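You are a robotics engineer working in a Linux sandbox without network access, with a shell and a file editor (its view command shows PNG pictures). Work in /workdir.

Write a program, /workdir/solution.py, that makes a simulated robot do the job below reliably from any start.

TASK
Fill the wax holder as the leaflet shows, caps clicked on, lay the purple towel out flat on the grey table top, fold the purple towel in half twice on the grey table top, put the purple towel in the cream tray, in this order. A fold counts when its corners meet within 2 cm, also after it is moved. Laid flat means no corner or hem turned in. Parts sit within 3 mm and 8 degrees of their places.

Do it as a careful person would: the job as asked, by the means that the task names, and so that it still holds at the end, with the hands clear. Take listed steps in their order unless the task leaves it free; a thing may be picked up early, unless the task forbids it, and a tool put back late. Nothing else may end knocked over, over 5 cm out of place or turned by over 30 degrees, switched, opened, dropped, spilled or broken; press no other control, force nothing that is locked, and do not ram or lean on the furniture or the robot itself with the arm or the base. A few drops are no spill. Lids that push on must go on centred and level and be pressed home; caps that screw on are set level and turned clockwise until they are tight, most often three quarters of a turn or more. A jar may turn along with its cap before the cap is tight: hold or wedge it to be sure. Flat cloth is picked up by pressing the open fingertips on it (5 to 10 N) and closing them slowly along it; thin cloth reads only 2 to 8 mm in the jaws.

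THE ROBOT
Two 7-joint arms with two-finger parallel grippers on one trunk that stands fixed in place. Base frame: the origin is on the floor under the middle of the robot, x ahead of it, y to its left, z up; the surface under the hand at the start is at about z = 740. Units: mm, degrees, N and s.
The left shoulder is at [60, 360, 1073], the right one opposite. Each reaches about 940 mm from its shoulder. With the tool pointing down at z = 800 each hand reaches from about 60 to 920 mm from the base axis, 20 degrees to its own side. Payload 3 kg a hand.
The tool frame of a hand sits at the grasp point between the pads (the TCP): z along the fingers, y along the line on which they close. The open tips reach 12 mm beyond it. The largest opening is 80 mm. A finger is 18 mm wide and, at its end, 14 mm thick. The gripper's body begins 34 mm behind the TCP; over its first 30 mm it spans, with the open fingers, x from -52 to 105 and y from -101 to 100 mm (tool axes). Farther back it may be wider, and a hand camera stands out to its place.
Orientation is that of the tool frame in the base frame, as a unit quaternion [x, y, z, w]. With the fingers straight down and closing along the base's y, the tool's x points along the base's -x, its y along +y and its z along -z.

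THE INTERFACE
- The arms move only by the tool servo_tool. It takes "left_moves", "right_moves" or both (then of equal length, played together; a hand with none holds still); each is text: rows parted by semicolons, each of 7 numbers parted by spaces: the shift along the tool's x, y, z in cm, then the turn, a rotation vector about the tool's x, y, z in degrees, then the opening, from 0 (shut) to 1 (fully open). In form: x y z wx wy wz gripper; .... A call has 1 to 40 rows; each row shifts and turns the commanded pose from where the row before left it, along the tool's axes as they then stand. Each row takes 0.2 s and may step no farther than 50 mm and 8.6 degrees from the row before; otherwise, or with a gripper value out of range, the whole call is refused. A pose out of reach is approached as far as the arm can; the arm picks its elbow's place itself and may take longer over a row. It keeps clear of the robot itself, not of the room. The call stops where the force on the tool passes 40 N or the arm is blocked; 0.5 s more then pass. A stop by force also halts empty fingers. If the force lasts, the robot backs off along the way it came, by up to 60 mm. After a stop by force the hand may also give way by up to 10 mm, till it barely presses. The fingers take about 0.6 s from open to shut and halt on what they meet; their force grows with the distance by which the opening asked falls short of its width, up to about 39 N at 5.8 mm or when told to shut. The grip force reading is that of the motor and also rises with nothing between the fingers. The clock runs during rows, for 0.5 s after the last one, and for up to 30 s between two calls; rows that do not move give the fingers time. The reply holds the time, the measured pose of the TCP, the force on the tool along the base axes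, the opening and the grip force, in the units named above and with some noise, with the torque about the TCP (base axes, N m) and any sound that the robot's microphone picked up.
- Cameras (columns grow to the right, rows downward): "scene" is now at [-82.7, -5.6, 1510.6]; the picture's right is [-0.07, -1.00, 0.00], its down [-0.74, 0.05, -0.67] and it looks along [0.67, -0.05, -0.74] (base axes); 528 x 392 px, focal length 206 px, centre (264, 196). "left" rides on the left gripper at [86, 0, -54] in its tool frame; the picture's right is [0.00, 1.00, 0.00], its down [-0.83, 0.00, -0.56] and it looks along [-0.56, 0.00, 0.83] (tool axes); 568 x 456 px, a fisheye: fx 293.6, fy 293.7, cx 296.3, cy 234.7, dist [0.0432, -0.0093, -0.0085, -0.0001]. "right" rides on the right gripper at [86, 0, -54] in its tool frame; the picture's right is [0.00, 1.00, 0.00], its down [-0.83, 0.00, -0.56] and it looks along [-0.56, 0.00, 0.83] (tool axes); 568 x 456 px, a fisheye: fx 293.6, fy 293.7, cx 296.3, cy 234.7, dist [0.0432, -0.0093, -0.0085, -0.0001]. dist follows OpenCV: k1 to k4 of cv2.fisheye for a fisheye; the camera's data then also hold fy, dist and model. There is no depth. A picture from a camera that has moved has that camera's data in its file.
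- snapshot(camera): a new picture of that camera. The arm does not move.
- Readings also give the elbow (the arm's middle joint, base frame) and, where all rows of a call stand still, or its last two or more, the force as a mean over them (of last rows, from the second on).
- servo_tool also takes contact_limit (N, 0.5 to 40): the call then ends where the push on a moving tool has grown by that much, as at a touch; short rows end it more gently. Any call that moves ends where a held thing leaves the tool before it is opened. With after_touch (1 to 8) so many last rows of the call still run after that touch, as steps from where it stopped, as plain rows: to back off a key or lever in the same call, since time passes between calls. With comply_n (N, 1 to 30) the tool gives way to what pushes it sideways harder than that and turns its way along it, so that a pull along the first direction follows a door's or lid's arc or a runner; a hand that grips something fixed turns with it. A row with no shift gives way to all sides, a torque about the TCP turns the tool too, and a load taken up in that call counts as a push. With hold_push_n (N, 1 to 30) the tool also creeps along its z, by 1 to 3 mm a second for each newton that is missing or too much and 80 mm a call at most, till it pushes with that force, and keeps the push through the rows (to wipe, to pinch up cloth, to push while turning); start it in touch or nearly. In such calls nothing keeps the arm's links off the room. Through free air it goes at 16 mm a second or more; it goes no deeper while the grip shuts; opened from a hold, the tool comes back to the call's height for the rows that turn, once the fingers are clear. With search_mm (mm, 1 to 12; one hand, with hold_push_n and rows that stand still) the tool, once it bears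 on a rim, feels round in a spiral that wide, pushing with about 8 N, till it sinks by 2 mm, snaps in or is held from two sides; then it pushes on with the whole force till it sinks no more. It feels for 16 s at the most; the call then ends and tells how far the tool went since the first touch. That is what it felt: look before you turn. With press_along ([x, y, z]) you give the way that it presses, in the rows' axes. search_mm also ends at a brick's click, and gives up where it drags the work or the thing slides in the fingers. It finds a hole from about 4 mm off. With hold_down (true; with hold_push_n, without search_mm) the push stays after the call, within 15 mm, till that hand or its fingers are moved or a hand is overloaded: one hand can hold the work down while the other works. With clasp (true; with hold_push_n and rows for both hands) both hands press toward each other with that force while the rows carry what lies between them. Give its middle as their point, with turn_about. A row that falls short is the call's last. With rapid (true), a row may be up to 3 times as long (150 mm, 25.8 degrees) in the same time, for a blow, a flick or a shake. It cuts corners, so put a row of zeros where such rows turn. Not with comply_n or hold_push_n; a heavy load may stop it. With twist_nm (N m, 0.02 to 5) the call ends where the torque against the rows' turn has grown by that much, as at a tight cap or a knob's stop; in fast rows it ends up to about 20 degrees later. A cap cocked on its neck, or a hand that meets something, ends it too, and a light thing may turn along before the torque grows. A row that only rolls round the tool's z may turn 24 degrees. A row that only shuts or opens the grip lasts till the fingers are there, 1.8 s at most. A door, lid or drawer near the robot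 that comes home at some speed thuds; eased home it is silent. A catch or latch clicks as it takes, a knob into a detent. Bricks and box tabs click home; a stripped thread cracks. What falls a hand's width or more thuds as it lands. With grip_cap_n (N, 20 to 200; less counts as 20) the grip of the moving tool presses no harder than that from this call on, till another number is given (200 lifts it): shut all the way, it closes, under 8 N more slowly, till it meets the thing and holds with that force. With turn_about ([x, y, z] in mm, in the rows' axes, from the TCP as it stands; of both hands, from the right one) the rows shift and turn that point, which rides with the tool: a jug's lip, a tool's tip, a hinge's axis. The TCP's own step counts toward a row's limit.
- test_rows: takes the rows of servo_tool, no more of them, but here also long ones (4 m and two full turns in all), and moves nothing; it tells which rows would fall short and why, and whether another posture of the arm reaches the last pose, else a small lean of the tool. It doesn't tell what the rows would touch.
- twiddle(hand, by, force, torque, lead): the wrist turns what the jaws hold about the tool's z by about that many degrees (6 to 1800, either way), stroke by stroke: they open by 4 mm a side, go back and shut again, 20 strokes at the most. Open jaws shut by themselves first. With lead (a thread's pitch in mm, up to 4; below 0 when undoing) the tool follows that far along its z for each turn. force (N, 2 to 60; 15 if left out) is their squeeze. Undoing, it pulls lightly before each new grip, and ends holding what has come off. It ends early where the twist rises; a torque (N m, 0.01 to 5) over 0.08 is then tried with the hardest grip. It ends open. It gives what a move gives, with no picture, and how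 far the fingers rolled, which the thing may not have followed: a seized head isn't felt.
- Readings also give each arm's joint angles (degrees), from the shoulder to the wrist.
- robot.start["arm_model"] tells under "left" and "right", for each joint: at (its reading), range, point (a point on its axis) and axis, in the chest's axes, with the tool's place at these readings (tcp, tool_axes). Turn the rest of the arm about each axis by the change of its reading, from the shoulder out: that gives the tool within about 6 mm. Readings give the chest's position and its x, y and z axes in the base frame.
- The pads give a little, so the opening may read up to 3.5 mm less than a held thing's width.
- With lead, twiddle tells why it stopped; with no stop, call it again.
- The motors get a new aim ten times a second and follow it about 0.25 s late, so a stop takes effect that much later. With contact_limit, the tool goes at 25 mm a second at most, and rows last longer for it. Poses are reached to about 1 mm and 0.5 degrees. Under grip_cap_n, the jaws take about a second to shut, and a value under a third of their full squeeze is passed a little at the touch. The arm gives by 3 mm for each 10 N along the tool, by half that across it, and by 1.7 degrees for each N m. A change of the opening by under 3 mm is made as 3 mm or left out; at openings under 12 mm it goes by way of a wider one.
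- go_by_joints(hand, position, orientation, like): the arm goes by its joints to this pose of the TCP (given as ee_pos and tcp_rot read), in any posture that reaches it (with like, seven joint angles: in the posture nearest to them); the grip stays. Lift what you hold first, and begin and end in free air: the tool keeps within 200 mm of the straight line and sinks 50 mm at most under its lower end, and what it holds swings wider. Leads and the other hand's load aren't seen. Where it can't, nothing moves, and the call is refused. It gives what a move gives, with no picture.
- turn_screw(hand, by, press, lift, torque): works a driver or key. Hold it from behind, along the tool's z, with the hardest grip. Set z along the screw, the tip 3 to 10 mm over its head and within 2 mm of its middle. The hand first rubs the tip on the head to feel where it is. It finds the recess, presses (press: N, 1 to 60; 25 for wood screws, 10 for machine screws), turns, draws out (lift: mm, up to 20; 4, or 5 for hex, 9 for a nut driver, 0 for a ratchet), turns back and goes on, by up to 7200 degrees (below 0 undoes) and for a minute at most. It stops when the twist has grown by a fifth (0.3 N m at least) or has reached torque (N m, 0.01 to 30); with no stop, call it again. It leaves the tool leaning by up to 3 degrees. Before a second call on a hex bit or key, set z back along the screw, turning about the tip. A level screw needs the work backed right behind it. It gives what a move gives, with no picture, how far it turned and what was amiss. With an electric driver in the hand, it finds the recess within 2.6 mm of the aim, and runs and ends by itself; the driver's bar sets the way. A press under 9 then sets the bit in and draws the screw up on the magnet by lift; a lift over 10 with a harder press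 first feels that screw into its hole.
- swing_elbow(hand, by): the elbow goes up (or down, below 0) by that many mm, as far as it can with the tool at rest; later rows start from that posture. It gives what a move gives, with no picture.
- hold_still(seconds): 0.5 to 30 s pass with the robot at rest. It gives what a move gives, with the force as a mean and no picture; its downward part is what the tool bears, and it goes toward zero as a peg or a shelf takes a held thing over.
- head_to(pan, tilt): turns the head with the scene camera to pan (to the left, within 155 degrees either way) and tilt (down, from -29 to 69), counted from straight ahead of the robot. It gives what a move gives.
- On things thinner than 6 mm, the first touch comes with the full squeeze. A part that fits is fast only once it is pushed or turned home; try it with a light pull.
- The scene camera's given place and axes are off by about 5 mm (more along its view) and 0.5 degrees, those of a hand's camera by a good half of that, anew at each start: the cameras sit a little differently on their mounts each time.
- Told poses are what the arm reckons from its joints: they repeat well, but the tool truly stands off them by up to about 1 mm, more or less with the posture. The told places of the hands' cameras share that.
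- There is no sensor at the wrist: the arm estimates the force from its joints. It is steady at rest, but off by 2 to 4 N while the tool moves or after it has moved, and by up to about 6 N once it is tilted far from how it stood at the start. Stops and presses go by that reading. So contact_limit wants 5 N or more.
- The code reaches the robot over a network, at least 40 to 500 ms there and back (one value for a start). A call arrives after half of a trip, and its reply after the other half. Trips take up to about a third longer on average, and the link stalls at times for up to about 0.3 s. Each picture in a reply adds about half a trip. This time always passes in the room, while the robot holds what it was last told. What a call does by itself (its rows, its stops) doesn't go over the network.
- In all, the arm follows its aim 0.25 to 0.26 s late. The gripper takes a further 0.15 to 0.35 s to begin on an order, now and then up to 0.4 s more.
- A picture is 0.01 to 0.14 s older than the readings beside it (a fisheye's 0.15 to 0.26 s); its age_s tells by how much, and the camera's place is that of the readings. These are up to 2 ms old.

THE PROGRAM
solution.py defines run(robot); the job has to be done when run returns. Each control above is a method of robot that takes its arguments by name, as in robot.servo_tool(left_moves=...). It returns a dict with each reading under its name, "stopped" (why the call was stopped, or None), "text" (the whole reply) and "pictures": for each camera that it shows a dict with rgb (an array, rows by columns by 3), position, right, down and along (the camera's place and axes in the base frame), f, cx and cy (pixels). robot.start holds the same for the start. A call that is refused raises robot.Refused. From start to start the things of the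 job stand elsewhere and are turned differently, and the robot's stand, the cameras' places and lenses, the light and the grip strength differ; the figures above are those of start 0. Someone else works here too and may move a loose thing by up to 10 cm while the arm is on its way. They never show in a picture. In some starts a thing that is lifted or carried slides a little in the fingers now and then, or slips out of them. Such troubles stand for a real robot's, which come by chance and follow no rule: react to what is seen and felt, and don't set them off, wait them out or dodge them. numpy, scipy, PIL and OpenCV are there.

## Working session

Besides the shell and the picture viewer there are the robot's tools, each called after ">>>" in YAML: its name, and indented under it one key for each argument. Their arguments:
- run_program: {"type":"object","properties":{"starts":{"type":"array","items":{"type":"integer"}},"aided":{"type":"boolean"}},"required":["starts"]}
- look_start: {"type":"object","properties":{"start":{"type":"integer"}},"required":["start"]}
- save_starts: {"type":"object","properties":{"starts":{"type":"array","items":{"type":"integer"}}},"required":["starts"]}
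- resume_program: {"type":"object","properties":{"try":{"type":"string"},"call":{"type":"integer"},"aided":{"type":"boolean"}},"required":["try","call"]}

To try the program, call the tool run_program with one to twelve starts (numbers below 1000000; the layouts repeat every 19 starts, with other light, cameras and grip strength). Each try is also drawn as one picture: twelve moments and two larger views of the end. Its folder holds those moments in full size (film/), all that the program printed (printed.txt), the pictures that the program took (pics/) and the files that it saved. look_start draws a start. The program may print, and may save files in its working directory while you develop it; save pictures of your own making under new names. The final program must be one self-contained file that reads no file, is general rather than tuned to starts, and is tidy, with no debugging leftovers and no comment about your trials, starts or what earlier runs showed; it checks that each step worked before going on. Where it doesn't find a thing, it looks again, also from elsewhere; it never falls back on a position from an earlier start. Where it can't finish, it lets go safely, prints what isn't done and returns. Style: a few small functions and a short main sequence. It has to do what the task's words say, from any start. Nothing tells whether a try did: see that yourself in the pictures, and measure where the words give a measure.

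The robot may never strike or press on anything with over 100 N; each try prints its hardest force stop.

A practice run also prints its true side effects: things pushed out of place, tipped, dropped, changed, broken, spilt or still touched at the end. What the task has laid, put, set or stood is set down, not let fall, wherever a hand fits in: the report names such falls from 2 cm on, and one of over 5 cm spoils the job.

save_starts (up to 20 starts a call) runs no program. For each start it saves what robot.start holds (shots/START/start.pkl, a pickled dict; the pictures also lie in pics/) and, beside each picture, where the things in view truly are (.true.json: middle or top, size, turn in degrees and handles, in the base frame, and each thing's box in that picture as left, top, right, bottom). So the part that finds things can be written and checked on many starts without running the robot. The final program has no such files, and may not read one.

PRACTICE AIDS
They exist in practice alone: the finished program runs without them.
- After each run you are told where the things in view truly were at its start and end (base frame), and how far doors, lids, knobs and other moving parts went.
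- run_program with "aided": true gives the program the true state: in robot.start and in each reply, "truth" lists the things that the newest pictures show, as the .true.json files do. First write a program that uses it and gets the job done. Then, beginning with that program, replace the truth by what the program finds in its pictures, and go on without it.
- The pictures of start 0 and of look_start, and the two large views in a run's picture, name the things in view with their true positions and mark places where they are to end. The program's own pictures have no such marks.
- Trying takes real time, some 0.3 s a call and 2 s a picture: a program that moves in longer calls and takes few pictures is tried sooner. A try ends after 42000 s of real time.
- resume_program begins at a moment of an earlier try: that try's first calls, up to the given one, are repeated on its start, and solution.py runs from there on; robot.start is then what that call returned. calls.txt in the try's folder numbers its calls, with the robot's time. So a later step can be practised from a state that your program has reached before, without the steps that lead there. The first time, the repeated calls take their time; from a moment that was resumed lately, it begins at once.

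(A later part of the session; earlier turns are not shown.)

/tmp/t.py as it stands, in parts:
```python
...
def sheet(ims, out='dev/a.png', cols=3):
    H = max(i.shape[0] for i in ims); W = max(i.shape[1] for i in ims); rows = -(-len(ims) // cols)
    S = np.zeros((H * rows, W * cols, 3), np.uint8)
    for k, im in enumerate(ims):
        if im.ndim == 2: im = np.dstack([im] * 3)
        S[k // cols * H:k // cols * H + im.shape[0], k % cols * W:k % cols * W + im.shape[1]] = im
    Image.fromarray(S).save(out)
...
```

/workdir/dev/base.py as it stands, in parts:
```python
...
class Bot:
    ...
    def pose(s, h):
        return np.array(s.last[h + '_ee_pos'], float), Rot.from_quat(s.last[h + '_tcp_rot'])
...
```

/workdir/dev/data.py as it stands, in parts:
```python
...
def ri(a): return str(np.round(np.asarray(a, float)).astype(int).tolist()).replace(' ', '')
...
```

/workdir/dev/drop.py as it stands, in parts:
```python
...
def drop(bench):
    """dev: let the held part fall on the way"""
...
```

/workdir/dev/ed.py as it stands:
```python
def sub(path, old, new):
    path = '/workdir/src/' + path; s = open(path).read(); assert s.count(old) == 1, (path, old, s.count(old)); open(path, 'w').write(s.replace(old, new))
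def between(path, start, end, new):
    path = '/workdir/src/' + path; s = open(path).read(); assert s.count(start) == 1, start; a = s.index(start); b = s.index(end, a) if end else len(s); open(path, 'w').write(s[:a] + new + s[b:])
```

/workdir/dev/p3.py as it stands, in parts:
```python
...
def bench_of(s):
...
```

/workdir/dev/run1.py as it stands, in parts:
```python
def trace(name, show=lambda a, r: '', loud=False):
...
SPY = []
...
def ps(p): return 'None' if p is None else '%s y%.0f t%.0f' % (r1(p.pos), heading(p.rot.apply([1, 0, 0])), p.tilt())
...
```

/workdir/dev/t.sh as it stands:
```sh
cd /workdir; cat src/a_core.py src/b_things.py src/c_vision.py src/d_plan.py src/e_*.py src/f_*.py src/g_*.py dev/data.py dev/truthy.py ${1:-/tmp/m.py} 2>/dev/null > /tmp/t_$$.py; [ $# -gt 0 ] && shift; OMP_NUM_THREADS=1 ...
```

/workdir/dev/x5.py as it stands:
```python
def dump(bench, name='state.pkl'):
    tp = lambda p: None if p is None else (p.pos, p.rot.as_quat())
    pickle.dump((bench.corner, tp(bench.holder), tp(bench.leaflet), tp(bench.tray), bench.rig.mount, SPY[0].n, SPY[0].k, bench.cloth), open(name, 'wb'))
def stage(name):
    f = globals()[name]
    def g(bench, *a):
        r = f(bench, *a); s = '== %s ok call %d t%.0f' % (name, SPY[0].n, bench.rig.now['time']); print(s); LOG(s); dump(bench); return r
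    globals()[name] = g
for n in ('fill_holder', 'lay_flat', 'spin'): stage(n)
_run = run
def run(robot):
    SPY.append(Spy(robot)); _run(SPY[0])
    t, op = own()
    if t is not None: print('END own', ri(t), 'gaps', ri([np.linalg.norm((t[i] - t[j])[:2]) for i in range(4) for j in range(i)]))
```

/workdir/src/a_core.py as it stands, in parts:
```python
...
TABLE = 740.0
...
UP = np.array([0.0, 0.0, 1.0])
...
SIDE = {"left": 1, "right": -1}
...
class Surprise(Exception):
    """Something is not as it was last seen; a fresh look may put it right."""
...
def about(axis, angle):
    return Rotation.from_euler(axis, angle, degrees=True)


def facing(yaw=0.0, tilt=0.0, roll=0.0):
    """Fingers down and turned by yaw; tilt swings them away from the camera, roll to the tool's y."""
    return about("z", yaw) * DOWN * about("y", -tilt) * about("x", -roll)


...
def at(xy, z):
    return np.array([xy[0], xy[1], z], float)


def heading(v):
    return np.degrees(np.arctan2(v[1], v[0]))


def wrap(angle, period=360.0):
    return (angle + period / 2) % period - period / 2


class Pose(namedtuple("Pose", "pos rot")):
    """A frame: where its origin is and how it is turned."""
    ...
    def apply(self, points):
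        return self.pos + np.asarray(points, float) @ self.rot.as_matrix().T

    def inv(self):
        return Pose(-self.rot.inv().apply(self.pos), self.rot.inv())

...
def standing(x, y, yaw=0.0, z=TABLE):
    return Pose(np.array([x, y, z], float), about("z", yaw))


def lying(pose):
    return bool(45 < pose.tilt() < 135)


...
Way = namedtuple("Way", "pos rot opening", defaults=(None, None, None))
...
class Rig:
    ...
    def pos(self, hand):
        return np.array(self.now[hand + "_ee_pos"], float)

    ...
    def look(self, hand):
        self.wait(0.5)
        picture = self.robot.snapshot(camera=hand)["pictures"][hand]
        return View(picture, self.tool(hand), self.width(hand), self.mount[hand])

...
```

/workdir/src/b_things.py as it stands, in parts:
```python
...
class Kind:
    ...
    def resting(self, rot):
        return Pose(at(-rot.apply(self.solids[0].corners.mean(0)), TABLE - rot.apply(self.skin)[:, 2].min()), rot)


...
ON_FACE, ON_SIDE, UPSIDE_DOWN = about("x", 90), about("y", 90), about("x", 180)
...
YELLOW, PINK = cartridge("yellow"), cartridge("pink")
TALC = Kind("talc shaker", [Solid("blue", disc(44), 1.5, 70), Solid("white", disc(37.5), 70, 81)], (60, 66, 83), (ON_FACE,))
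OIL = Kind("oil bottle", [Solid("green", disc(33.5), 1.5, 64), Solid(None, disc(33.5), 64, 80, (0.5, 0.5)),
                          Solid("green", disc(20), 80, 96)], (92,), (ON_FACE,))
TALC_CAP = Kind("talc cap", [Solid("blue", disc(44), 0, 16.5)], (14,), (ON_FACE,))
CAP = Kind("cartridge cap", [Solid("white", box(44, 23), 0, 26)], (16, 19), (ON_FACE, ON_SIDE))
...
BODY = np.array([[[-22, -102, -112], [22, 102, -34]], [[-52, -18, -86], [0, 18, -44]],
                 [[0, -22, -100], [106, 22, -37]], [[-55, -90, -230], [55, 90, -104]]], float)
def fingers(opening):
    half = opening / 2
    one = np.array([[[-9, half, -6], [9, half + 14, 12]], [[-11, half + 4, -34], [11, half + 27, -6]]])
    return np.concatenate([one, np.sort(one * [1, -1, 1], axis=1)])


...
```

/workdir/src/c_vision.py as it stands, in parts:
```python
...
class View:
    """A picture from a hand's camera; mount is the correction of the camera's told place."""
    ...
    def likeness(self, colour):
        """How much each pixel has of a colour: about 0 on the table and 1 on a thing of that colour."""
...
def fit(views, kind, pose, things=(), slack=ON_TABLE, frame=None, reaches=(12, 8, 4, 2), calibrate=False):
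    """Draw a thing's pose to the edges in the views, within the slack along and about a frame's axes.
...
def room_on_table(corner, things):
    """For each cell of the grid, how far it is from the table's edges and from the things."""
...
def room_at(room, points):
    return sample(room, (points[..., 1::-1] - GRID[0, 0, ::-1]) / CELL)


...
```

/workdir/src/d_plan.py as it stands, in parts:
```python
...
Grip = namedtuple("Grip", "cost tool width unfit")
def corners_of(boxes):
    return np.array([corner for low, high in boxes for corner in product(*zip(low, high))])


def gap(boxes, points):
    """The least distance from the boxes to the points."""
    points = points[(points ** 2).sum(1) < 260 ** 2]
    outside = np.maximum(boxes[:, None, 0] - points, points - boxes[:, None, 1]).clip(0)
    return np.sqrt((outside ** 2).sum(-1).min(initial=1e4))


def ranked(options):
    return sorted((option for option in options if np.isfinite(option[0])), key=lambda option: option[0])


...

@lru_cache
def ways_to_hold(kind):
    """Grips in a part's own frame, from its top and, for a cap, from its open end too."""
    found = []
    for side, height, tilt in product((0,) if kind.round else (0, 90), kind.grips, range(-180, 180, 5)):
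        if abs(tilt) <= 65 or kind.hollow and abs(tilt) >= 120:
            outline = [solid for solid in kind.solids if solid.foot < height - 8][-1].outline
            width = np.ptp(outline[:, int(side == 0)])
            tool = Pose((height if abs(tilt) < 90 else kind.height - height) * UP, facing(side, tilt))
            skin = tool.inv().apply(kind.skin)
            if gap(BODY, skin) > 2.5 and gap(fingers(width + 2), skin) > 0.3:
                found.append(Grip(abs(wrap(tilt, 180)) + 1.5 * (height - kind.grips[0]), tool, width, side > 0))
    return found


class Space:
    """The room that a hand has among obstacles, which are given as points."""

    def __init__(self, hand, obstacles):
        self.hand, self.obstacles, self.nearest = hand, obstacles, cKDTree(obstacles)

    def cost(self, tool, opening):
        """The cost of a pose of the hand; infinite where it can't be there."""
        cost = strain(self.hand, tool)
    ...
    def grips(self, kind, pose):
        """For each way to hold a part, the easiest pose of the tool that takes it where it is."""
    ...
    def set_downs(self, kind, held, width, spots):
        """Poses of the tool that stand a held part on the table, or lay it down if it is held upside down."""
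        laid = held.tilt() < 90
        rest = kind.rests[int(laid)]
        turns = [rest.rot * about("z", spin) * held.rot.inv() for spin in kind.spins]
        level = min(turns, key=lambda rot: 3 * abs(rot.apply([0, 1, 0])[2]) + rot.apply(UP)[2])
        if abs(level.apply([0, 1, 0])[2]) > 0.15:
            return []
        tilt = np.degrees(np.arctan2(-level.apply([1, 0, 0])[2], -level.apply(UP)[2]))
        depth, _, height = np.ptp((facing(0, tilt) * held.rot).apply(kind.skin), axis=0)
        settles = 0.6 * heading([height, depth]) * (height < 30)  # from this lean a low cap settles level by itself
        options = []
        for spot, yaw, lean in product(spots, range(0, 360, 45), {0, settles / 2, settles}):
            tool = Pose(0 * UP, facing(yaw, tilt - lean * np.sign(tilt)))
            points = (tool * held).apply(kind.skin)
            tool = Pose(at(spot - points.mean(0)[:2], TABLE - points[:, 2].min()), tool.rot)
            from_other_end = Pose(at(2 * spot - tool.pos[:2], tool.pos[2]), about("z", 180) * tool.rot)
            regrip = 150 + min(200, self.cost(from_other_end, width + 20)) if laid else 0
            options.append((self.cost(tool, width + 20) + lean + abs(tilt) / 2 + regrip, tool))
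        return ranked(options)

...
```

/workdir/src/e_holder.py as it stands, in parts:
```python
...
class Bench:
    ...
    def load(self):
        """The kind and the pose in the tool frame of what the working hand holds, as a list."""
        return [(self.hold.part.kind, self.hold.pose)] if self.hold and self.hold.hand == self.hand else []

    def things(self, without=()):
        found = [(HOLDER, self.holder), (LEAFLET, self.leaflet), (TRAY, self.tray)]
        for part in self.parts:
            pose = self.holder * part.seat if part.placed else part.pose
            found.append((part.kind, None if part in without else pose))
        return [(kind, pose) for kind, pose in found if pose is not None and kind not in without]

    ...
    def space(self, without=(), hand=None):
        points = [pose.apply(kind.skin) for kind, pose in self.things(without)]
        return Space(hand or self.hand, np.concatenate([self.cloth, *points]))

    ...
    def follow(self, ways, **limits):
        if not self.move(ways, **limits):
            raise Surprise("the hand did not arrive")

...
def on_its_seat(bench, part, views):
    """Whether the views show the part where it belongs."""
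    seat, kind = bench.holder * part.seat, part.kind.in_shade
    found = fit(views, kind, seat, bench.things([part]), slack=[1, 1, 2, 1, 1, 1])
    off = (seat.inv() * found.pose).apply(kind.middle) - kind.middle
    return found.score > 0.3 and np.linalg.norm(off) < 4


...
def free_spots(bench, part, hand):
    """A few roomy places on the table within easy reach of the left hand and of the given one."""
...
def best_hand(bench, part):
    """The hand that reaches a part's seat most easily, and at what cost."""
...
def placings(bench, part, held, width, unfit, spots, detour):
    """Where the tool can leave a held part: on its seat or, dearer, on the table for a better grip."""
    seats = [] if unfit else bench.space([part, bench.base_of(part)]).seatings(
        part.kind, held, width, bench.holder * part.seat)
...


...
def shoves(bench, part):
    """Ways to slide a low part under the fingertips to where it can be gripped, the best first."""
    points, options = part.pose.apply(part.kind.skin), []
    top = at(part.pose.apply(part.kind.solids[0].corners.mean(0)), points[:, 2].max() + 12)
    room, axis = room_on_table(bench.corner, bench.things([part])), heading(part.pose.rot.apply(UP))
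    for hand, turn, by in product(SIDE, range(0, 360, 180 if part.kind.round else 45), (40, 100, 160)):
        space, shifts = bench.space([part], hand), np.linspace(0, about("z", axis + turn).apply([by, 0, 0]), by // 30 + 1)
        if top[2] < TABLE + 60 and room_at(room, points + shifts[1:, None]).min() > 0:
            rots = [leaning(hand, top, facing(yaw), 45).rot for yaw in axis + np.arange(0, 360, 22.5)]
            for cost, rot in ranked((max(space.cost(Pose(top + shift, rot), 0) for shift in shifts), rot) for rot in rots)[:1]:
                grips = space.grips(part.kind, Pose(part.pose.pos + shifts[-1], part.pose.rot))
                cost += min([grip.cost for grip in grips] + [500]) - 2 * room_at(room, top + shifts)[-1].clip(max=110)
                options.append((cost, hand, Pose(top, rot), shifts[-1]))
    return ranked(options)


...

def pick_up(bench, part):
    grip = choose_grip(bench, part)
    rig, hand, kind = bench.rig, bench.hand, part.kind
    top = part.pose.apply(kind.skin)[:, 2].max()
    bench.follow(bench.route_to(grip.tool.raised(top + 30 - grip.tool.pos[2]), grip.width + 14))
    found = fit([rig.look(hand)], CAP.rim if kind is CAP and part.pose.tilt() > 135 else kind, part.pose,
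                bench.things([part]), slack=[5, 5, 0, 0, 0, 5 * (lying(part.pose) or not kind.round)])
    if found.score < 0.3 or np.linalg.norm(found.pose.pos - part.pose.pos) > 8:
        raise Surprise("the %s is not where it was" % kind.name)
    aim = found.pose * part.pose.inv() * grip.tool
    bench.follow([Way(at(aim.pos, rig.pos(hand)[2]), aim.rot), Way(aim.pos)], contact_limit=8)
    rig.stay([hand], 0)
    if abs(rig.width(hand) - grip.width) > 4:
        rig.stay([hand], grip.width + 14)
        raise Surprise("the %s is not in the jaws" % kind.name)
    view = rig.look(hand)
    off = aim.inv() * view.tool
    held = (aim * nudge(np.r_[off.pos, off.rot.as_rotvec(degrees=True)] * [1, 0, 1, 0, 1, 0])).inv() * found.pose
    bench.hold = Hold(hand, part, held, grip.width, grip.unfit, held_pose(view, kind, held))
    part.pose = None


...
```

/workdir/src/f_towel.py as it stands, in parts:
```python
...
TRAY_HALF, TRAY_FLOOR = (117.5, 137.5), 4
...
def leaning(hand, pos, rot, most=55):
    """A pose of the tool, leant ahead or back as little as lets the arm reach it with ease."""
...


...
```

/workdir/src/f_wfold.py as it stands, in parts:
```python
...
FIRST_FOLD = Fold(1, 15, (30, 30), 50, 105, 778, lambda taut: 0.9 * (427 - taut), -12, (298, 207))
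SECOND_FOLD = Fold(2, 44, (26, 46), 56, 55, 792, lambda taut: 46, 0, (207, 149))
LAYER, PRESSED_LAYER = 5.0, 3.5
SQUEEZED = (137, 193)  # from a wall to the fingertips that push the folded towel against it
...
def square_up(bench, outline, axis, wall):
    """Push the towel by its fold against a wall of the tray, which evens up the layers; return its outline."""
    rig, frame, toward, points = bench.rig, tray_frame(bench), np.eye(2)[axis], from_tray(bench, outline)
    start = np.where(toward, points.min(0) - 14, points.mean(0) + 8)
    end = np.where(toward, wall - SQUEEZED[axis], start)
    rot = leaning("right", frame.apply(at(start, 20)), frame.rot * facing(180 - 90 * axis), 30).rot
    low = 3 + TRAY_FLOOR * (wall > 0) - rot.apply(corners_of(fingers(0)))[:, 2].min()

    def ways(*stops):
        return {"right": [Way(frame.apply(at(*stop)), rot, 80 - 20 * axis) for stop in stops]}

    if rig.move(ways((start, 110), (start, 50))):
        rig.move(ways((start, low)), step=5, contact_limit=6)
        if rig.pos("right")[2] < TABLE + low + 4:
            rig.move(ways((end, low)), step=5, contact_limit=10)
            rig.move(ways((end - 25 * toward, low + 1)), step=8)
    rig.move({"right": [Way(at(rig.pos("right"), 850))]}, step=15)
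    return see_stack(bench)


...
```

```bash
cd /workdir && for d in runs/09[3-9]_* runs/100_*; do echo "== $d"; grep -h "^F1\|^F2\|^ turn_t\|^ square\|^ put_in" $d/printed.txt | cut -c1-220; done
```

```text
== runs/093_start171
F2 w[6.0, 14.6] pre far[11,0] near[10,5] | L254 seen[11,2] mid[9,-2] end[-40,-15] moved[1,0] | ib,it,ot [[8,-2],[3,12],[-16,-1]] max 24
 turn_t ib,it,ot [[8,-2],[2,12],[-15,-2]] max 23 z6,7,18 [-343,-106][-180,106]
 square ib,it,ot [[0,-4],[1,10],[-9,0]] max 14 z6,11,34 [-283,-128][-119,96]
 put_in ib,it,ot [[3,-13],[-3,6],[-11,-10]] max 20 z15,22,30 [-51,-108][109,112]
 square ib,it,ot [[2,-5],[-1,0],[-15,0]] max 18 z18,12,33 [-48,-60][111,143]
 square ib,it,ot [[4,-9],[1,-1],[-9,-6]] max 13 z11,7,27 [-32,-66][114,141]
== runs/094_start171
F2 w[5.7, 14.8] pre far[11,0] near[10,5] | L252 seen[12,2] mid[9,-1] end[-41,-15] moved[0,0] | ib,it,ot [[10,-1],[8,11],[-10,5]] max 21
 turn_t ib,it,ot [[9,-1],[7,10],[-12,4]] max 22 z5,8,18 [-337,-108][-180,103]
 square ib,it,ot [[4,-2],[8,10],[-1,5]] max 13 z5,11,46 [-252,-116][-119,105]
 put_in ib,it,ot [[13,-14],[10,1],[-4,-1]] max 21 z3,6,16 [-45,-105][107,105]
 square ib,it,ot [[14,-7],[8,-1],[-6,0]] max 21 z7,5,15 [-46,-59][112,141]
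 square ib,it,ot [[12,-8],[10,-1],[-3,0]] max 17 z3,4,15 [-20,-70][129,138]
== runs/095_start171
F2 w[6.5, 14.6] pre far[11,0] near[10,5] | L252 seen[11,4] mid[10,-1] end[-42,-13] moved[1,1] | ib,it,ot [[9,-2],[3,14],[-15,7]] max 26
 turn_t ib,it,ot [[9,-2],[3,13],[-15,8]] max 26 z6,6,16 [-338,-105][-181,105]
 square ib,it,ot [[4,-2],[4,14],[-12,9]] max 19 z5,6,17 [-263,-114][-120,101]
 square ib,it,ot [[2,-2],[2,14],[-12,9]] max 18 z5,10,25 [-259,-114][-119,105]
 square ib,it,ot [[0,-2],[1,14],[-11,9]] max 16 z5,10,28 [-257,-114][-119,105]
 square ib,it,ot [[1,-2],[4,14],[-5,9]] max 16 z6,11,35 [-252,-115][-120,107]
 square ib,it,ot [[3,-2],[6,14],[-7,9]] max 16 z6,11,47 [-249,-116][-120,109]
== runs/096_start242
F1 w[4.9, 4.8] | l L379 seen[3,1] end[-43,-42] moved[0,0] err[3,-12] | r L381 seen[0,1] end[-36,19] moved[0,0] err[0,-9]
F2 w[5.1, 15.1] pre far[8,1] near[13,4] | L265 seen[13,3] mid[9,-1] end[-19,-25] moved[2,0] | ib,it,ot [[10,0],[29,1],[10,-2]] max 29
 turn_t ib,it,ot [[8,0],[22,3],[0,0]] max 22 z5,8,24 [-347,-105][-178,105]
 square ib,it,ot [[2,-1],[7,0],[-2,1]] max 9 z5,7,35 [-271,-118][-120,100]
 put_in ib,it,ot [[9,-4],[21,-3],[4,-6]] max 21 z2,6,21 [-58,-101][104,111]
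 square ib,it,ot [[8,-5],[21,0],[2,-1]] max 21 z1,7,22 [-58,-71][106,141]
 square ib,it,ot [[6,-5],[11,-2],[2,-2]] max 11 z0,2,26 [-36,-79][113,139]
== runs/097_start230
F1 w[4.8, 4.7] | l L377 seen[2,2] end[-47,-44] moved[-2,1] err[-3,-18] | r L374 seen[3,1] end[-37,15] moved[1,0] err[-5,-15]
F1 w[4.7, 4.8] | l L378 seen[1,0] end[-45,-47] moved[0,0] err[1,-18] | r L374 seen[6,0] end[-33,14] moved[0,0] err[11,-11]
F2 w[5.8, 15.4] pre far[9,9] near[18,0] | L259 seen[9,7] mid[6,8] end[-36,-21] moved[0,1] | ib,it,ot [[7,7],[7,5],[-11,2]] max 19
 turn_t ib,it,ot [[8,6],[9,2],[-8,-1]] max 17 z9,14,24 [-342,-104][-181,105]
 square ib,it,ot [[2,5],[2,2],[-10,1]] max 13 z8,13,34 [-260,-115][-119,102]
 put_in ib,it,ot [[-1,15],[1,12],[-17,16]] max 23 z5,11,17 [-54,-103][100,108]
 square ib,it,ot [[0,15],[2,12],[-16,16]] max 23 z6,11,18 [-55,-108][101,107]
 square ib,it,ot [[0,14],[0,11],[-14,17]] max 22 z5,11,21 [-33,-106][115,108]
== runs/097_start249
F1 w[4.5, 4.5] | l L375 seen[2,-2] end[-47,-47] moved[-1,1] err[-2,-20] | r L374 seen[2,0] end[-38,15] moved[2,1] err[-5,-16]
F2 w[7.2, 6.9] pre far[15,-5] near[18,-4] | L246 seen[14,4] mid[16,-4] end[-31,-24] moved[0,0] | ib,it,ot [[16,0],[13,0],[8,4]] max 16
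 turn_t ib,it,ot [[16,0],[13,0],[9,1]] max 16 z3,10,29 [-339,-105][-178,108]
 square ib,it,ot [[16,-2],[13,-2],[9,0]] max 16 z3,10,29 [-275,-116][-128,110]
 put_in ib,it,ot [[16,-3],[14,-3],[13,10]] max 16 z1,8,19 [-63,-113][93,105]
 square ib,it,ot [[16,-3],[14,-2],[13,10]] max 16 z1,8,19 [-65,-115][94,106]
 square ib,it,ot [[14,-4],[14,-4],[13,8]] max 15 z1,8,19 [-36,-119][114,103]
== runs/097_start258
F1 w[4.5, 4.5] | l L379 seen[3,0] end[-45,-44] moved[-1,1] err[4,-18] | r L381 seen[0,-1] end[-36,14] moved[7,2] err[-1,-18]
F2 w[5.6, 7.3] pre far[15,3] near[17,2] | L263 seen[9,5] mid[10,-2] end[-36,-26] moved[-3,0] | ib,it,ot [[6,-2],[94,-178],[88,-152]] max 201
F1 w[3.1, 4.2] | l L379 seen[2,-1] end[-44,-46] moved[0,-1] err[-2,-19] | r L395 seen[1,-3] end[-24,12] moved[-1,-2] err[-6,-17]
F2 w[6.7, 13.7] pre far[15,-8] near[19,-4] | L249 seen[16,3] mid[16,-6] end[-30,-26] moved[0,1] | ib,it,ot [[15,-7],[14,-6],[9,-4]] max 17
 turn_t ib,it,ot [[16,-6],[16,-6],[9,-3]] max 17 z5,11,28 [-342,-105][-178,107]
 square ib,it,ot [[10,-9],[10,-8],[9,-5]] max 13 z4,10,29 [-265,-117][-118,105]
 put_in ib,it,ot [[14,-4],[13,-6],[10,5]] max 15 z6,12,20 [-61,-106][97,117]
 square ib,it,ot [[15,-3],[15,-5],[11,0]] max 16 z6,12,20 [-65,-65][90,147]
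 square ib,it,ot [[12,-4],[12,-6],[12,1]] max 13 z6,12,17 [-34,-73][112,143]
== runs/097_start259
F1 w[4.6, 4.3] | l L380 seen[1,1] end[-44,-46] moved[4,-1] err[0,-15] | r L372 seen[5,-5] end[-36,11] moved[6,1] err[-4,-15]
F2 w[6.4, 7.1] pre far[14,-4] near[12,-3] | L249 seen[16,1] mid[12,-6] end[-29,-28] moved[2,0] | ib,it,ot [[11,-4],[12,-2],[3,2]] max 12
 turn_t ib,it,ot [[12,-5],[13,-2],[5,1]] max 13 z2,8,15 [-343,-102][-176,109]
 square ib,it,ot [[11,-6],[11,-3],[5,1]] max 13 z2,7,15 [-267,-111][-120,106]
 put_in ib,it,ot [[17,-6],[16,-6],[14,2]] max 18 z1,10,15 [-63,-117][107,107]
 square ib,it,ot [[16,-2],[16,-3],[13,0]] max 16 z0,9,14 [-57,-79][106,137]
 square ib,it,ot [[16,-5],[16,-7],[15,-1]] max 17 z1,9,16 [-33,-84][113,135]
== runs/098_start258
== runs/099_start258
== runs/100_start258
F2 w[5.3, 7.0] pre far[15,3] near[17,2] | L259 seen[11,4] mid[11,-2] end[-34,-23] moved[0,0] | ib,it,ot [[11,2],[6,8],[-10,5]] max 21
 turn_t ib,it,ot [[12,1],[7,6],[-8,3]] max 20 z6,13,26 [-343,-105][-178,107]
 square ib,it,ot [[2,-1],[2,5],[-11,4]] max 14 z5,12,34 [-271,-115][-121,101]
 put_in ib,it,ot [[9,-5],[5,6],[-16,14]] max 31 z4,9,21 [-56,-107][101,106]
 square ib,it,ot [[8,-4],[4,7],[-17,9]] max 28 z4,9,22 [-54,-68][102,138]
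 square ib,it,ot [[4,-5],[4,4],[-11,7]] max 19 z3,10,36 [-36,-74][113,137]
```

```bash
cd /workdir && cat > dev/v4.py <<'EOF'
def pic_view(f, width):
    j = json.load(open(f + '.json')); j['rgb'] = np.array(Image.open(f + '.png').convert('RGB'))
    R = np.array([j['right'], j['down'], j['along']]).T; C = np.array([[0, 1, 0], [-.829, 0, -.559], [-.559, 0, .829]]).T
    rot = Rotation.from_matrix(R @ C.T); tool = Pose(np.array(j['position']) - rot.apply([86, 0, -54]), rot)
    return View(j, tool, width, np.zeros(6))
v = pic_view('runs/101_start311/pics/310_left', 37)
for d in ([0,0],[2,0],[0,2],[-2,-2],[20,10],[-15,25], [60,-40]):
    p = standing(597 + d[0], 263 + d[1], -137)
    for k in (CAP, CAP.in_shade):
        f = fit([v], k, p, slack=[5,5,0,0,0,5]); print(d, k.solids[0].colour, np.round(f.pose.pos,1), round(heading(f.pose.rot.apply([1,0,0]))), round(f.score,2), f.seen)
sheet([v.lens['rgb'], (v.likeness('white').clip(0,1)*255).astype(np.uint8)])
EOF
sh dev/t.sh dev/v4.py; grep -h "fit cartridge cap" runs/09[17]_*/log.txt runs/08[0-9]_*/log.txt | awk '{print $(NF-1)}' | sort -n | head -30 | tr '\n' ' '
```

```text
[0, 0] white [599.8 268.8 740. ] -135 0.19 34
[0, 0] shaded [600.7 269.6 740. ] -135 0.43 48
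[2, 0] white [599.9 268.8 740. ] -135 0.19 34
[2, 0] shaded [600.7 269.6 740. ] -135 0.43 48
[0, 2] white [599.8 268.9 740. ] -135 0.19 34
[0, 2] shaded [600.7 269.6 740. ] -135 0.43 48
[-2, -2] white [593.3 262.8 740. ] -136 0.06 34
[-2, -2] shaded [598.2 267.6 740. ] -137 0.35 48
[20, 10] white [617. 273. 740.] -137 0.0 34
[20, 10] shaded [616.1 275.8 740. ] -136 0.04 48
[-15, 25] white [582. 288. 740.] -137 0.0 27
[-15, 25] shaded [580.9 289.1 740. ] -139 0.08 42
[60, -40] white [657. 223. 740.] -137 0.0 34
[60, -40] shaded [657.5 223.5 740. ] -137 0.0 48
0.00 0.36 0.48 0.49 0.50 0.50 0.51 0.51 0.52 0.53 0.54 0.54 0.56 0.56 0.57 0.58 0.58 0.60 0.61 0.62 0.62 0.64 0.64 0.64 0.65 0.66 0.66 0.66 0.67 0.68 
```

View /workdir/dev/a.png

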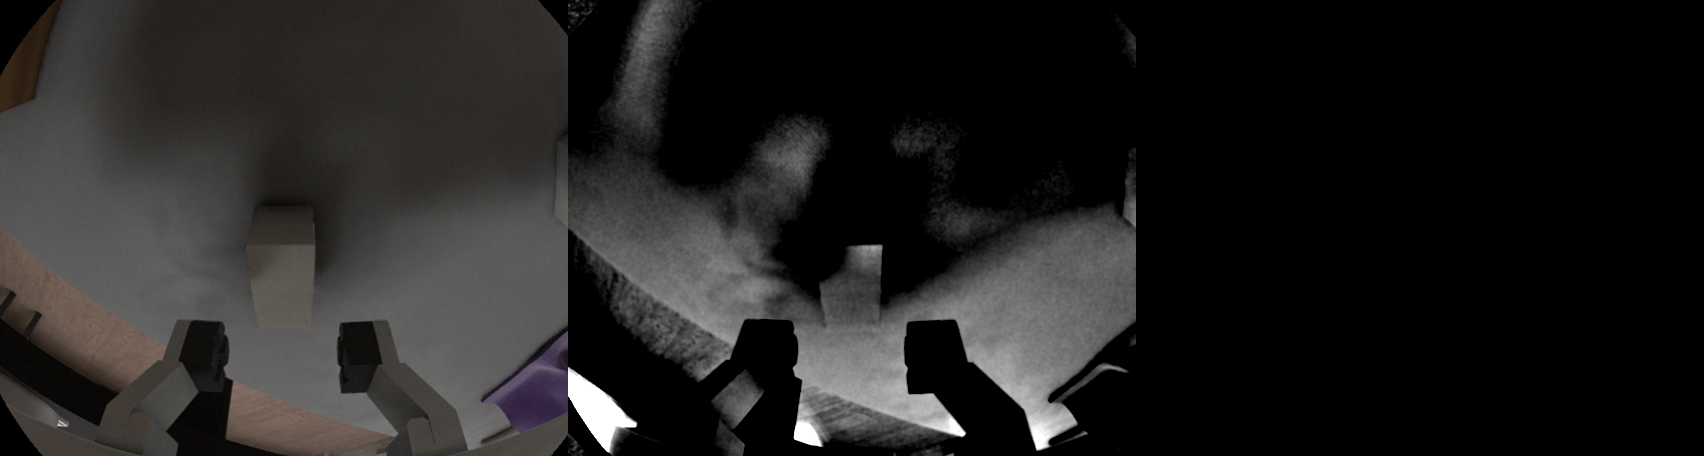

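```bash
cd /workdir && PYTHONPATH=dev python3 - <<'EOF'
from ed import *
sub('e_holder.py', """def pick_up(bench, part):
""", '''def seen_close(bench, part):
    """The pose of the part below the hand, in whose shadow it may lie."""
    view, kind = bench.rig.look(bench.hand), part.kind
    for looks in (CAP.rim if kind is CAP and part.pose.tilt() > 135 else kind, kind.in_shade):
        found = fit([view], looks, part.pose, bench.things([part]), [5, 5, 0, 0, 0, 5 * (lying(part.pose) or not kind.round)])
        if found.score > 0.3 and np.linalg.norm(found.pose.pos - part.pose.pos) < 8:
            return found.pose
    raise Surprise("the %s is not where it was" % kind.name)


def pick_up(bench, part):
''')
between('e_holder.py', "    found = fit([rig.look(hand)], CAP.rim if", "    bench.follow([Way(at(aim.pos, rig.pos(hand)[2])", """    seen = seen_close(bench, part)
    aim = seen * part.pose.inv() * grip.tool
""")
sub('e_holder.py', ".inv() * found.pose\n    bench.hold = Hold", ".inv() * seen\n    bench.hold = Hold")
between('d_plan.py', "@lru_cache", "class Space", '''@lru_cache
def ways_to_hold(kind):
    """Grips in a part's own frame: from its top and, for one that has fallen, from its other end too."""
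    found = []
    for side, height, tilt in product((0,) if kind.round else (0, 90), kind.grips, range(-180, 180, 5)):
        cost = abs(wrap(tilt, 180)) + 1.5 * (height - kind.grips[0])
        if abs(tilt) > 65:
            if abs(tilt) < (120 if kind.hollow else 95) or not kind.hollow and height > kind.grips[0]:
                continue
            height = kind.height - height if kind.hollow else 0.45 * kind.height
        outline = [solid for solid in kind.solids if solid.foot < max(height - 8, 2)][-1].outline
        width, tool = np.ptp(outline[:, int(side == 0)]), Pose(height * UP, facing(side, tilt))
        skin = tool.inv().apply(kind.skin)
        if gap(BODY, skin) > 2.5 and gap(fingers(width + 2), skin) > 0.3:
            found.append(Grip(cost, tool, width, side > 0))
    return found


''')
sub('d_plan.py', """            from_other_end = Pose(at(2 * spot - tool.pos[:2], tool.pos[2]), about("z", 180) * tool.rot)
            regrip = 150 + min(200, self.cost(from_other_end, width + 20)) if laid else 0
""", """            top = (tool * held).apply(kind.height * UP)
            from_top = Pose(at(top, TABLE + 20), facing(heading(top[:2] - spot), -35))
            regrip = 150 + min(200, self.cost(from_top, width + 20)) if laid else 0
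""")
EOF
grep -n "def between" -A12 dev/ed.py; sed -n '/^def seen_close/,/^def note_sliding/p' src/e_holder.py
cat > dev/p4.py <<'EOF'
exec(open('dev/p3.py').read().split('def reachable')[0])
def plan(b, part):
    least, seater = best_hand(b, part); spots = free_spots(b, part, seater)[:1 if part.pose.tilt() < 45 else 3]
    for hand in sorted(SIDE, key=lambda h: h != seater):
        plans = []
        for grip in ranked(b.space([part], hand).grips(part.kind, part.pose)):
            plans += [(grip.cost + c, grip, t, s) for c, t, s in placings(b, part, grip.tool.inv() * part.pose, grip.width, grip.unfit, spots, least + 110)]
        if plans: return ranked(plans)[0]
rng = np.random.default_rng(int(sys.argv[1])); t0 = time.time(); res = []; T = []
while time.time() - t0 < float(sys.argv[2]):
    s = rng.integers(19); b = bench_of(s); k = rng.integers(7); part = b.parts[k]; b.hand = 'left'
    if part.pose is None: continue
    for p in b.parts[:k]: p.placed = True
    u = rng.choice([0, 0, rng.uniform()]); c = (part.pose.pos * (1 - u) + b.holder.pos * u)[:2] + rng.normal(0, 85, 2)
    rest = part.kind.rests[1]
    if part.kind.hollow and rng.uniform() < .3: rest = part.kind.resting(UPSIDE_DOWN)
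    part.pose = standing(*c, rng.uniform(0, 360), 0) * rest
    room = room_on_table(b.corner, b.things([part]))
    if room_at(room, part.pose.apply(part.kind.skin)).min() <= 0: continue
    seq = ''
    while len(seq) < 7:
        t1 = time.time(); pl = plan(b, part); T.append(time.time() - t1)
        if pl is None:
            o = shoves(b, part)
            if not o: seq += 'X'; break
            part.pose = Pose(part.pose.pos + o[0][3], part.pose.rot); seq += 's'; continue
        if pl[3]: seq += '.'; break
        p = pl[2] * pl[1].tool.inv() * part.pose; z = p.rot.apply(UP)
        if p.tilt() < 45: seq += 'U'; part.pose = standing(*p.pos[:2], heading(p.rot.apply([1, 0, 0])))
        else: seq += 'L'; part.pose = standing(*p.apply(part.kind.middle)[:2], heading(z) + 90, 0) * part.kind.rests[1]
    res.append(seq)
    if seq[-1] != '.': print(s, part.kind.name, ri(c), ri(heading(part.pose.rot.apply(UP))), seq, ri(part.pose.pos))
from collections import Counter; print(Counter(res), 'plan time', np.round(np.percentile(T, [50, 90, 100]), 1))
EOF
(sh dev/t.sh dev/p4.py 1 400 > /tmp/p3a.txt 2>&1 &); sh dev/t.sh dev/p4.py 2 400 > /tmp/p3b.txt 2>&1; sleep 30; cat /tmp/p3a.txt /tmp/p3b.txt
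```

```text
3:def between(path, start, end, new):
4-    path = '/workdir/src/' + path; s = open(path).read(); assert s.count(start) == 1, start; a = s.index(start); b = s.index(end, a) if end else len(s); open(path, 'w').write(s[:a] + new + s[b:])
def seen_close(bench, part):
    """The pose of the part below the hand, in whose shadow it may lie."""
    view, kind = bench.rig.look(bench.hand), part.kind
    for looks in (CAP.rim if kind is CAP and part.pose.tilt() > 135 else kind, kind.in_shade):
        found = fit([view], looks, part.pose, bench.things([part]), [5, 5, 0, 0, 0, 5 * (lying(part.pose) or not kind.round)])
        if found.score > 0.3 and np.linalg.norm(found.pose.pos - part.pose.pos) < 8:
            return found.pose
    raise Surprise("the %s is not where it was" % kind.name)


def pick_up(bench, part):
    grip = choose_grip(bench, part)
    rig, hand, kind = bench.rig, bench.hand, part.kind
    top = part.pose.apply(kind.skin)[:, 2].max()
    bench.follow(bench.route_to(grip.tool.raised(top + 30 - grip.tool.pos[2]), grip.width + 14))
    seen = seen_close(bench, part)
    aim = seen * part.pose.inv() * grip.tool
    bench.follow([Way(at(aim.pos, rig.pos(hand)[2]), aim.rot), Way(aim.pos)], contact_limit=8)
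    rig.stay([hand], 0)
    if abs(rig.width(hand) - grip.width) > 4:
        rig.stay([hand], grip.width + 14)
        raise Surprise("the %s is not in the jaws" % kind.name)
    view = rig.look(hand)
    off = aim.inv() * view.tool
    held = (aim * nudge(np.r_[off.pos, off.rot.as_rotvec(degrees=True)] * [1, 0, 1, 0, 1, 0])).inv() * seen
    bench.hold = Hold(hand, part, held, grip.width, grip.unfit, held_pose(view, kind, held))
    part.pose = None


def note_sliding(bench, view):
6 talc cap [499,412] 141 sssssss [577,349,756]
10 talc cap [860,79] -73 sssssss [832,174,756]
1 yellow cartridge [736,245] 5 X [686,241,751]
8 cartridge cap [955,290] -103 X [955,290,766]
8 talc cap [631,128] 26 sssssss [595,110,756]
1 talc cap [940,170] -16 X [932,172,762]
11 talc cap [937,376] -91 sssssss [936,344,762]
18 talc cap [929,237] -73 sssssss [915,283,762]
2 talc shaker [467,161] 0 UUUUUUU [432,-144,740]
8 talc cap [630,19] -45 sssssss [601,47,756]
6 talc cap [659,712] 0 UUUUUUU [536,-136,740]
14 yellow cartridge [919,393] 173 ssX [889,397,751]
Counter({'LU.': 39, 'U.': 38, '.': 31, 'L.': 20, 'sssssss': 6, 'sL.': 6, 'sLU.': 5, 'sU.': 5, 'X': 3, 's.': 3, 'UUUUUUU': 2, 'ssssL.': 1, 'ssX': 1}) plan time [0.8 1.4 2.1]
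8 cartridge cap [959,266] -8 X [946,268,752]
15 talc cap [338,201] -102 sssssss [371,358,756]
4 talc shaker [901,54] -70 X [889,87,762]
6 talc shaker [346,596] 0 LUUUUUU [536,-136,740]
4 talc shaker [892,35] -100 X [898,71,762]
7 talc cap [905,126] -50 sssssss [874,163,762]
11 oil bottle [847,457] -167 sssssss [840,456,756]
8 cartridge cap [984,290] 40 X [974,281,752]
8 pink cartridge [954,121] -42 X [916,155,751]
6 talc shaker [485,521] 0 UUUUUUU [536,-136,740]
8 cartridge cap [1025,260] -33 X [1014,267,752]
0 pink cartridge [764,285] 59 X [738,242,751]
14 pink cartridge [1016,209] -83 X [1010,259,751]
6 talc shaker [370,540] 0 LUUUUUU [536,-136,740]
13 talc cap [583,199] 167 X [583,199,756]
4 talc cap [724,492] 133 sssssss [751,462,756]
16 talc shaker [582,229] -71 X [570,263,762]
17 talc cap [711,170] -133 sssssss [739,199,756]
2 talc shaker [489,159] 0 UUUUUUU [432,-144,740]
Counter({'U.': 45, '.': 36, 'LU.': 36, 'L.': 18, 'X': 10, 'sLU.': 8, 'sU.': 5, 'sssssss': 5, 'sL.': 4, 's.': 4, 'LUUUUUU': 2, 'UUUUUUU': 2}) plan time [0.7 1.4 2.7]
```

```bash
cd /workdir && PYTHONPATH=dev python3 - <<'EOF'
from ed import *
sub('e_holder.py', """    for hand, turn, by in product(SIDE, range(0, 360, 180 if part.kind.round else 45), (40, 100, 160)):
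""", """    rolls = part.kind.round and lying(part.pose)
    for hand, turn, by in product(SIDE, range(0, 360, 180 if rolls else 45), (40, 100, 160)):
""")
EOF
cat > dev/p5.py <<'EOF'
exec(open('dev/p3.py').read().split('def reachable')[0])
for s, c in ((2, (432,-144)), (6, (536,-136))):
    b = bench_of(s); b.hand='left'; part = b.parts[2]
    for p in b.parts[:2]: p.placed = True
    print(s, 'orig', ri(part.pose.pos), 'holder', ri(b.holder.pos), best_hand(b, part))
    for pose in (part.pose, standing(*c)):
        part.pose = pose
        least, seater = best_hand(b, part); spots = free_spots(b, part, seater)[:1]
        for hand in SIDE:
            plans = []
            for grip in ranked(b.space([part], hand).grips(part.kind, part.pose)):
                plans += [(grip.cost + c, grip.cost, 180 - grip.tool.tilt(), s) for c, t, s in placings(b, part, grip.tool.inv() * part.pose, grip.width, grip.unfit, spots, least + 110)]
            print(hand, ri(ranked(plans)[:2]), ri(ranked([p for p in plans if p[3]])[:3]))
EOF
sh dev/t.sh dev/p5.py
```

```text
2 orig [502,137,740] holder [316,310,740] (np.float64(78.93443889745801), 'right')
left [[189,0,0,0],[190,0,0,0]] []
right [[189,0,0,0],[190,0,0,0]] []
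left [[189,0,0,0],[190,0,0,0]] []
right [[189,0,0,0],[190,0,0,0]] []
6 orig [367,534,740] holder [366,387,740] (np.float64(75.36133897051599), 'right')
left [[186,1,0,0],[187,1,0,0]] []
right [] []
left [[185,0,0,0],[186,0,0,0]] []
right [[185,0,0,0],[186,0,0,0]] []
```

```bash
cd /workdir && sed -i 's/^        plans = \[\]$/        plans = []; b.hand = hand/' dev/p4.py && (sh dev/t.sh dev/p4.py 1 400 > /tmp/p3a.txt 2>&1 &); cd /workdir; sh dev/t.sh dev/p4.py 2 400 > /tmp/p3b.txt 2>&1; sleep 30; cat /tmp/p3a.txt /tmp/p3b.txt
```

```text
8 cartridge cap [959,266] -8 X [946,268,752]
15 talc cap [338,201] -102 sssssss [472,289,756]
4 talc shaker [901,54] -70 X [889,87,762]
4 talc shaker [892,35] -100 X [898,71,762]
7 talc cap [905,126] -50 sssssss [874,163,762]
11 oil bottle [847,457] -167 sssssss [840,456,756]
8 cartridge cap [984,290] 40 X [974,281,752]
8 pink cartridge [954,121] -42 X [916,155,751]
8 cartridge cap [1025,260] -33 X [1014,267,752]
0 pink cartridge [764,285] 59 X [738,242,751]
14 pink cartridge [1016,209] -83 X [1010,259,751]
13 talc cap [583,199] 167 X [583,199,756]
4 talc cap [724,492] 133 sssssss [764,490,756]
Counter({'U.': 38, 'LU.': 34, '.': 31, 'L.': 19, 'X': 9, 'sLU.': 7, 'sU.': 4, 'sssssss': 4, 'sL.': 4, 's.': 2}) plan time [0.7 1.3 2.9]
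```

```bash
cd /workdir && cat /tmp/p3a.txt; cat > dev/p5.py <<'EOF'
exec(open('dev/p3.py').read().split('def reachable')[0])
print([(ri(g.tool.pos[2]), ri(180-g.tool.tilt())) for g in ways_to_hold(TALC_CAP)])
for s, c in ((15, (472,289)), (4, (764,490)), (13,(583,199)), (13,(600,0))):
    b = bench_of(s); b.hand='left'; part = b.parts[4]
    for p in b.parts[:4]: p.placed = True
    print(s, 'holder', ri(b.holder.pos), best_hand(b, part))
    part.pose = standing(*c, 0, 0) * part.kind.resting(UPSIDE_DOWN)
    least, seater = best_hand(b, part); spots = free_spots(b, part, seater)
    for hand in SIDE:
        plans = []; b.hand = hand; G = ranked(b.space([part], hand).grips(part.kind, part.pose))
        for grip in G:
            plans += [(grip.cost + c, grip.cost, 180 - grip.tool.tilt(), s) for c, t, s in placings(b, part, grip.tool.inv() * part.pose, grip.width, grip.unfit, spots, least + 110)]
        print(hand, [ri(180 - g.tool.tilt()) for g in G], ri(ranked(plans)[:2]))
EOF
sh dev/t.sh dev/p5.py
```

```text
[('2', '180'), ('2', '175'), ('2', '170'), ('2', '165'), ('2', '160'), ('2', '155'), ('2', '150'), ('2', '145'), ('2', '140'), ('2', '135'), ('2', '130'), ('2', '125'), ('2', '120'), ('14', '65'), ('14', '60'), ('14', '55'), ('14', '50'), ('14', '45'), ('14', '40'), ('14', '35'), ('14', '30'), ('14', '25'), ('14', '20'), ('14', '15'), ('14', '10'), ('14', '5'), ('14', '0'), ('14', '5'), ('14', '10'), ('14', '15'), ('14', '20'), ('14', '25'), ('14', '30'), ('14', '35'), ('14', '40'), ('14', '45'), ('14', '50'), ('14', '55'), ('14', '60'), ('14', '65'), ('2', '120'), ('2', '125'), ('2', '130'), ('2', '135'), ('2', '140'), ('2', '145'), ('2', '150'), ('2', '155'), ('2', '160'), ('2', '165'), ('2', '170'), ('2', '175')]
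15 holder [488,534,740] (np.float64(22.432427865564065), 'left')
left ['0', '5', '5', '10', '10', '15', '15', '20', '25', '20', '30', '35', '40', '25', '45', '50', '55'] []
right ['5', '5', '0', '10', '10', '15', '15', '20', '25', '20', '30', '35', '40', '25', '45', '50', '55'] []
4 holder [592,266,740] (np.float64(15.396564768744588), 'left')
left ['0', '5', '5', '10', '10', '15', '15', '20', '25', '20', '30', '35', '40', '25', '45', '50', '55'] []
right [] []
13 holder [492,270,740] (np.float64(16.759923101247605), 'left')
left ['10', '50', '55'] []
right ['15', '20', '25', '10', '50', '55'] []
13 holder [492,270,740] (np.float64(16.759923101247605), 'left')
left ['0', '5', '5', '10', '10', '15', '20', '15', '25', '20', '30', '35', '40', '25', '45', '50', '55'] []
right ['0', '5', '5', '10', '10', '15', '15', '20', '20', '25', '30', '35', '25', '40', '45', '50', '55'] []
```

```bash
cd /workdir && PYTHONPATH=dev python3 - <<'EOF'
from ed import *
sub('d_plan.py', "* (height < 30)  # from this lean a low cap settles level by itself", "* kind.hollow  # from this lean a cap settles level by itself")
EOF
sh dev/t.sh dev/p5.py | tail -12 | cut -c1-200; cat /tmp/p3a.txt; cat dev/drop.py; grep -n "def resumed" -A16 dev/tw.py; ls -d runs/*| tail -30 | tr '\n' ' '
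```

```text
15 holder [488,534,740] (np.float64(22.432427865564065), 'left')
left ['0', '5', '5', '10', '10', '15', '15', '20', '25', '20', '30', '35', '40', '25', '45', '50', '55'] [[404,35,20,0],[404,35,20,0]]
right ['5', '5', '0', '10', '10', '15', '15', '20', '25', '20', '30', '35', '40', '25', '45', '50', '55'] [[404,35,20,0],[404,35,20,0]]
4 holder [592,266,740] (np.float64(15.396564768744588), 'left')
left ['0', '5', '5', '10', '10', '15', '15', '20', '25', '20', '30', '35', '40', '25', '45', '50', '55'] [[399,35,20,0],[399,35,20,0]]
right [] []
13 holder [492,270,740] (np.float64(16.759923101247605), 'left')
left ['10', '50', '55'] [[420,86,50,0],[420,86,50,0]]
right ['15', '20', '25', '10', '50', '55'] [[411,68,25,0],[411,68,25,0]]
13 holder [492,270,740] (np.float64(16.759923101247605), 'left')
left ['0', '5', '5', '10', '10', '15', '20', '15', '25', '20', '30', '35', '40', '25', '45', '50', '55'] [[406,37,20,0],[406,37,20,0]]
right ['0', '5', '5', '10', '10', '15', '15', '20', '20', '25', '30', '35', '25', '40', '45', '50', '55'] [[398,35,20,0],[398,35,20,0]]
6 talc cap [499,412] 141 sssssss [658,428,756]
10 talc cap [860,79] -73 sssssss [683,14,756]
1 yellow cartridge [736,245] 5 X [686,241,751]
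8 cartridge cap [955,290] -103 X [955,290,766]
8 talc cap [631,128] 26 sssssss [703,-47,756]
1 talc cap [940,170] -16 X [932,172,762]
11 talc cap [937,376] -91 sssssss [936,344,762]
18 talc cap [929,237] -73 sssssss [915,283,762]
8 talc cap [630,19] -45 sssssss [658,-9,756]
Counter({'U.': 26, 'LU.': 23, '.': 19, 'L.': 11, 'sssssss': 6, 'sL.': 6, 'sU.': 3, 'X': 3, 'sLU.': 2, 'ssssL.': 1, 's.': 1}) plan time [0.7 1.3 2.1]
RNG = np.random.default_rng(5)
def drop(bench):
    """dev: let the held part fall on the way"""
    rig, hand = bench.rig, bench.hand
    t = bench.tool(); bench.move([Way(at(t.pos, 925))])
    spots = free_spots(bench, bench.hold.part, hand); goal = spots[RNG.integers(len(spots))] if spots else t.pos[:2] + [40, 0]
    d = unit(at(np.array([bench.corner[0] + 250, 200]) - goal, 0) + RNG.normal(0, 60, 3) * [1, 1, 0])
    tool = Pose(at(goal, 925) - 130 * d, t.rot)
    bench.move([Way(tool.pos)])
    bench.hold = None
    lean = t.rot * about('y', RNG.uniform(-35, 35))
    rig.move({hand: [Way(tool.pos + 30 * d, lean), Way(tool.pos + 190 * d, lean, 80)]}, step=30)
    rig.wait(2)
20:def resumed(robot, folder=None):
21-    import glob
22-    folder = folder or sorted(glob.glob('../*_start%d/state.pkl' % start_no()))[0].split('/')[1]
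23-    SPY.append(Spy(robot)); rig = Rig(SPY[0]); bench = Bench(rig)
24-    st = pickle.load(open('../%s/state.pkl' % folder, 'rb'))
25-    P = lambda p: None if p is None else Pose(p[0], Rotation.from_quat(p[1]))
26-    bench.corner = np.array([st[0], 600.]) if np.ndim(st[0]) == 0 else st[0]
27-    bench.holder, bench.leaflet, bench.tray = map(P, st[1:4]); rig.mount.update(st[4])
28-    for p in bench.parts: p.placed = p.snapped = True
29-    bench.towel = np.array([bench.corner[0] + 190, bench.tray.pos[1] + 340])
30-    bench.place = towel_place(bench)
31-    return bench
32-
33-_rel = release
34-def release(bench, hands, *a):
35-    if PICS:
36-        for h in hands: bench.rig.look(h)
runs/081_start171 runs/082_start171 runs/083_start249 runs/083_start253 runs/083_start257 runs/083_start258 runs/084_start171 runs/085_start171 runs/086_start171 runs/087_start171 runs/088_start171 runs/089_start171 runs/090_start171 runs/091_start171 runs/092_start171 runs/093_start171 runs/094_start171 runs/095_start171 runs/096_start242 runs/097_start230 runs/097_start249 runs/097_start258 runs/097_start259 runs/098_start258 runs/099_start258 runs/100_start258 runs/101_start306 runs/101_start311 runs/101_start316 runs/101_start318 
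```

```bash
cd /workdir && PYTHONPATH=dev python3 - <<'EOF'
from ed import *
sub('d_plan.py', "self.cost(tool, width + 20) + lean + abs(tilt) / 2", "self.cost(tool, width + 20) + 2 * lean + abs(tilt) / 2")
sub('f_wfold.py', "lambda taut: 46", "lambda taut: 44")
between('f_wfold.py', "    start = np.where(toward, points.min(0) - 14", "    def ways(*stops):", """    start = np.where(toward, points.min(0) - 14, points.mean(0) + 8)
    rot = leaning("right", frame.apply(at(start, 20)), frame.rot * facing(180 - 90 * axis), 30).rot
    tips = (frame.rot.inv() * rot).apply(corners_of(fingers(0)[:1]))
    low, inside = 3 + TRAY_FLOOR * (wall > 0) - tips[:, 2].min(), 4 - wall - tips[:, axis].min()
    start[axis] = max(start[axis], inside) if wall > 0 else start[axis]
    end = np.where(toward, wall - SQUEEZED[axis], start)

""")
sub('f_wfold.py', "< TABLE + low + 4:", "< TABLE + low + 12:")
EOF
cat > dev/x22.py <<'EOF'
trace('find_open_end', lambda a, r: ps(a[1].pose), True); trace('shove', loud=True)
_pu = pick_up; CNT = {}; _wth = ways_to_hold; ONLY = []
def ways_to_hold(kind): return [g for g in _wth(kind) if not ONLY or g.tool.tilt() < 90 or __import__('sys')._getframe(1).f_code.co_name != 'grips']
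def ways_to_hold(kind):
    import sys
    return [g for g in _wth(kind) if g.tool.tilt() < 90] if ONLY and sys._getframe(1).f_code.co_name == 'grips' else _wth(kind)
def pick_up(bench, part):
    n = CNT[part] = CNT.get(part, 0) + 1
    if part.kind is TALC_CAP and n <= 2: part.pose = part.pose * Pose(2 * part.kind.middle, UPSIDE_DOWN)
    ONLY[:] = [1] * (part.kind in (PINK, TALC, OIL) and n == 2 and lying(part.pose))
    print(' pick', part.kind.name, ps(part.pose), 'call', SPY[0].n)
    try: _pu(bench, part)
    finally: ONLY[:] = []
    if part.kind is TALC_CAP and n == 2: bench.hold = bench.hold._replace(unfit=True)
    if part.kind in (PINK, TALC, OIL) and n == 1: drop(bench); raise Surprise('dev drop')
EOF
sh dev/t.sh dev/dry.py | tail -2; sh dev/b.sh dev/tw.py dev/fl.py dev/x5.py dev/drop.py dev/x22.py
```

```text
dry ok 106
dry ok 107
```

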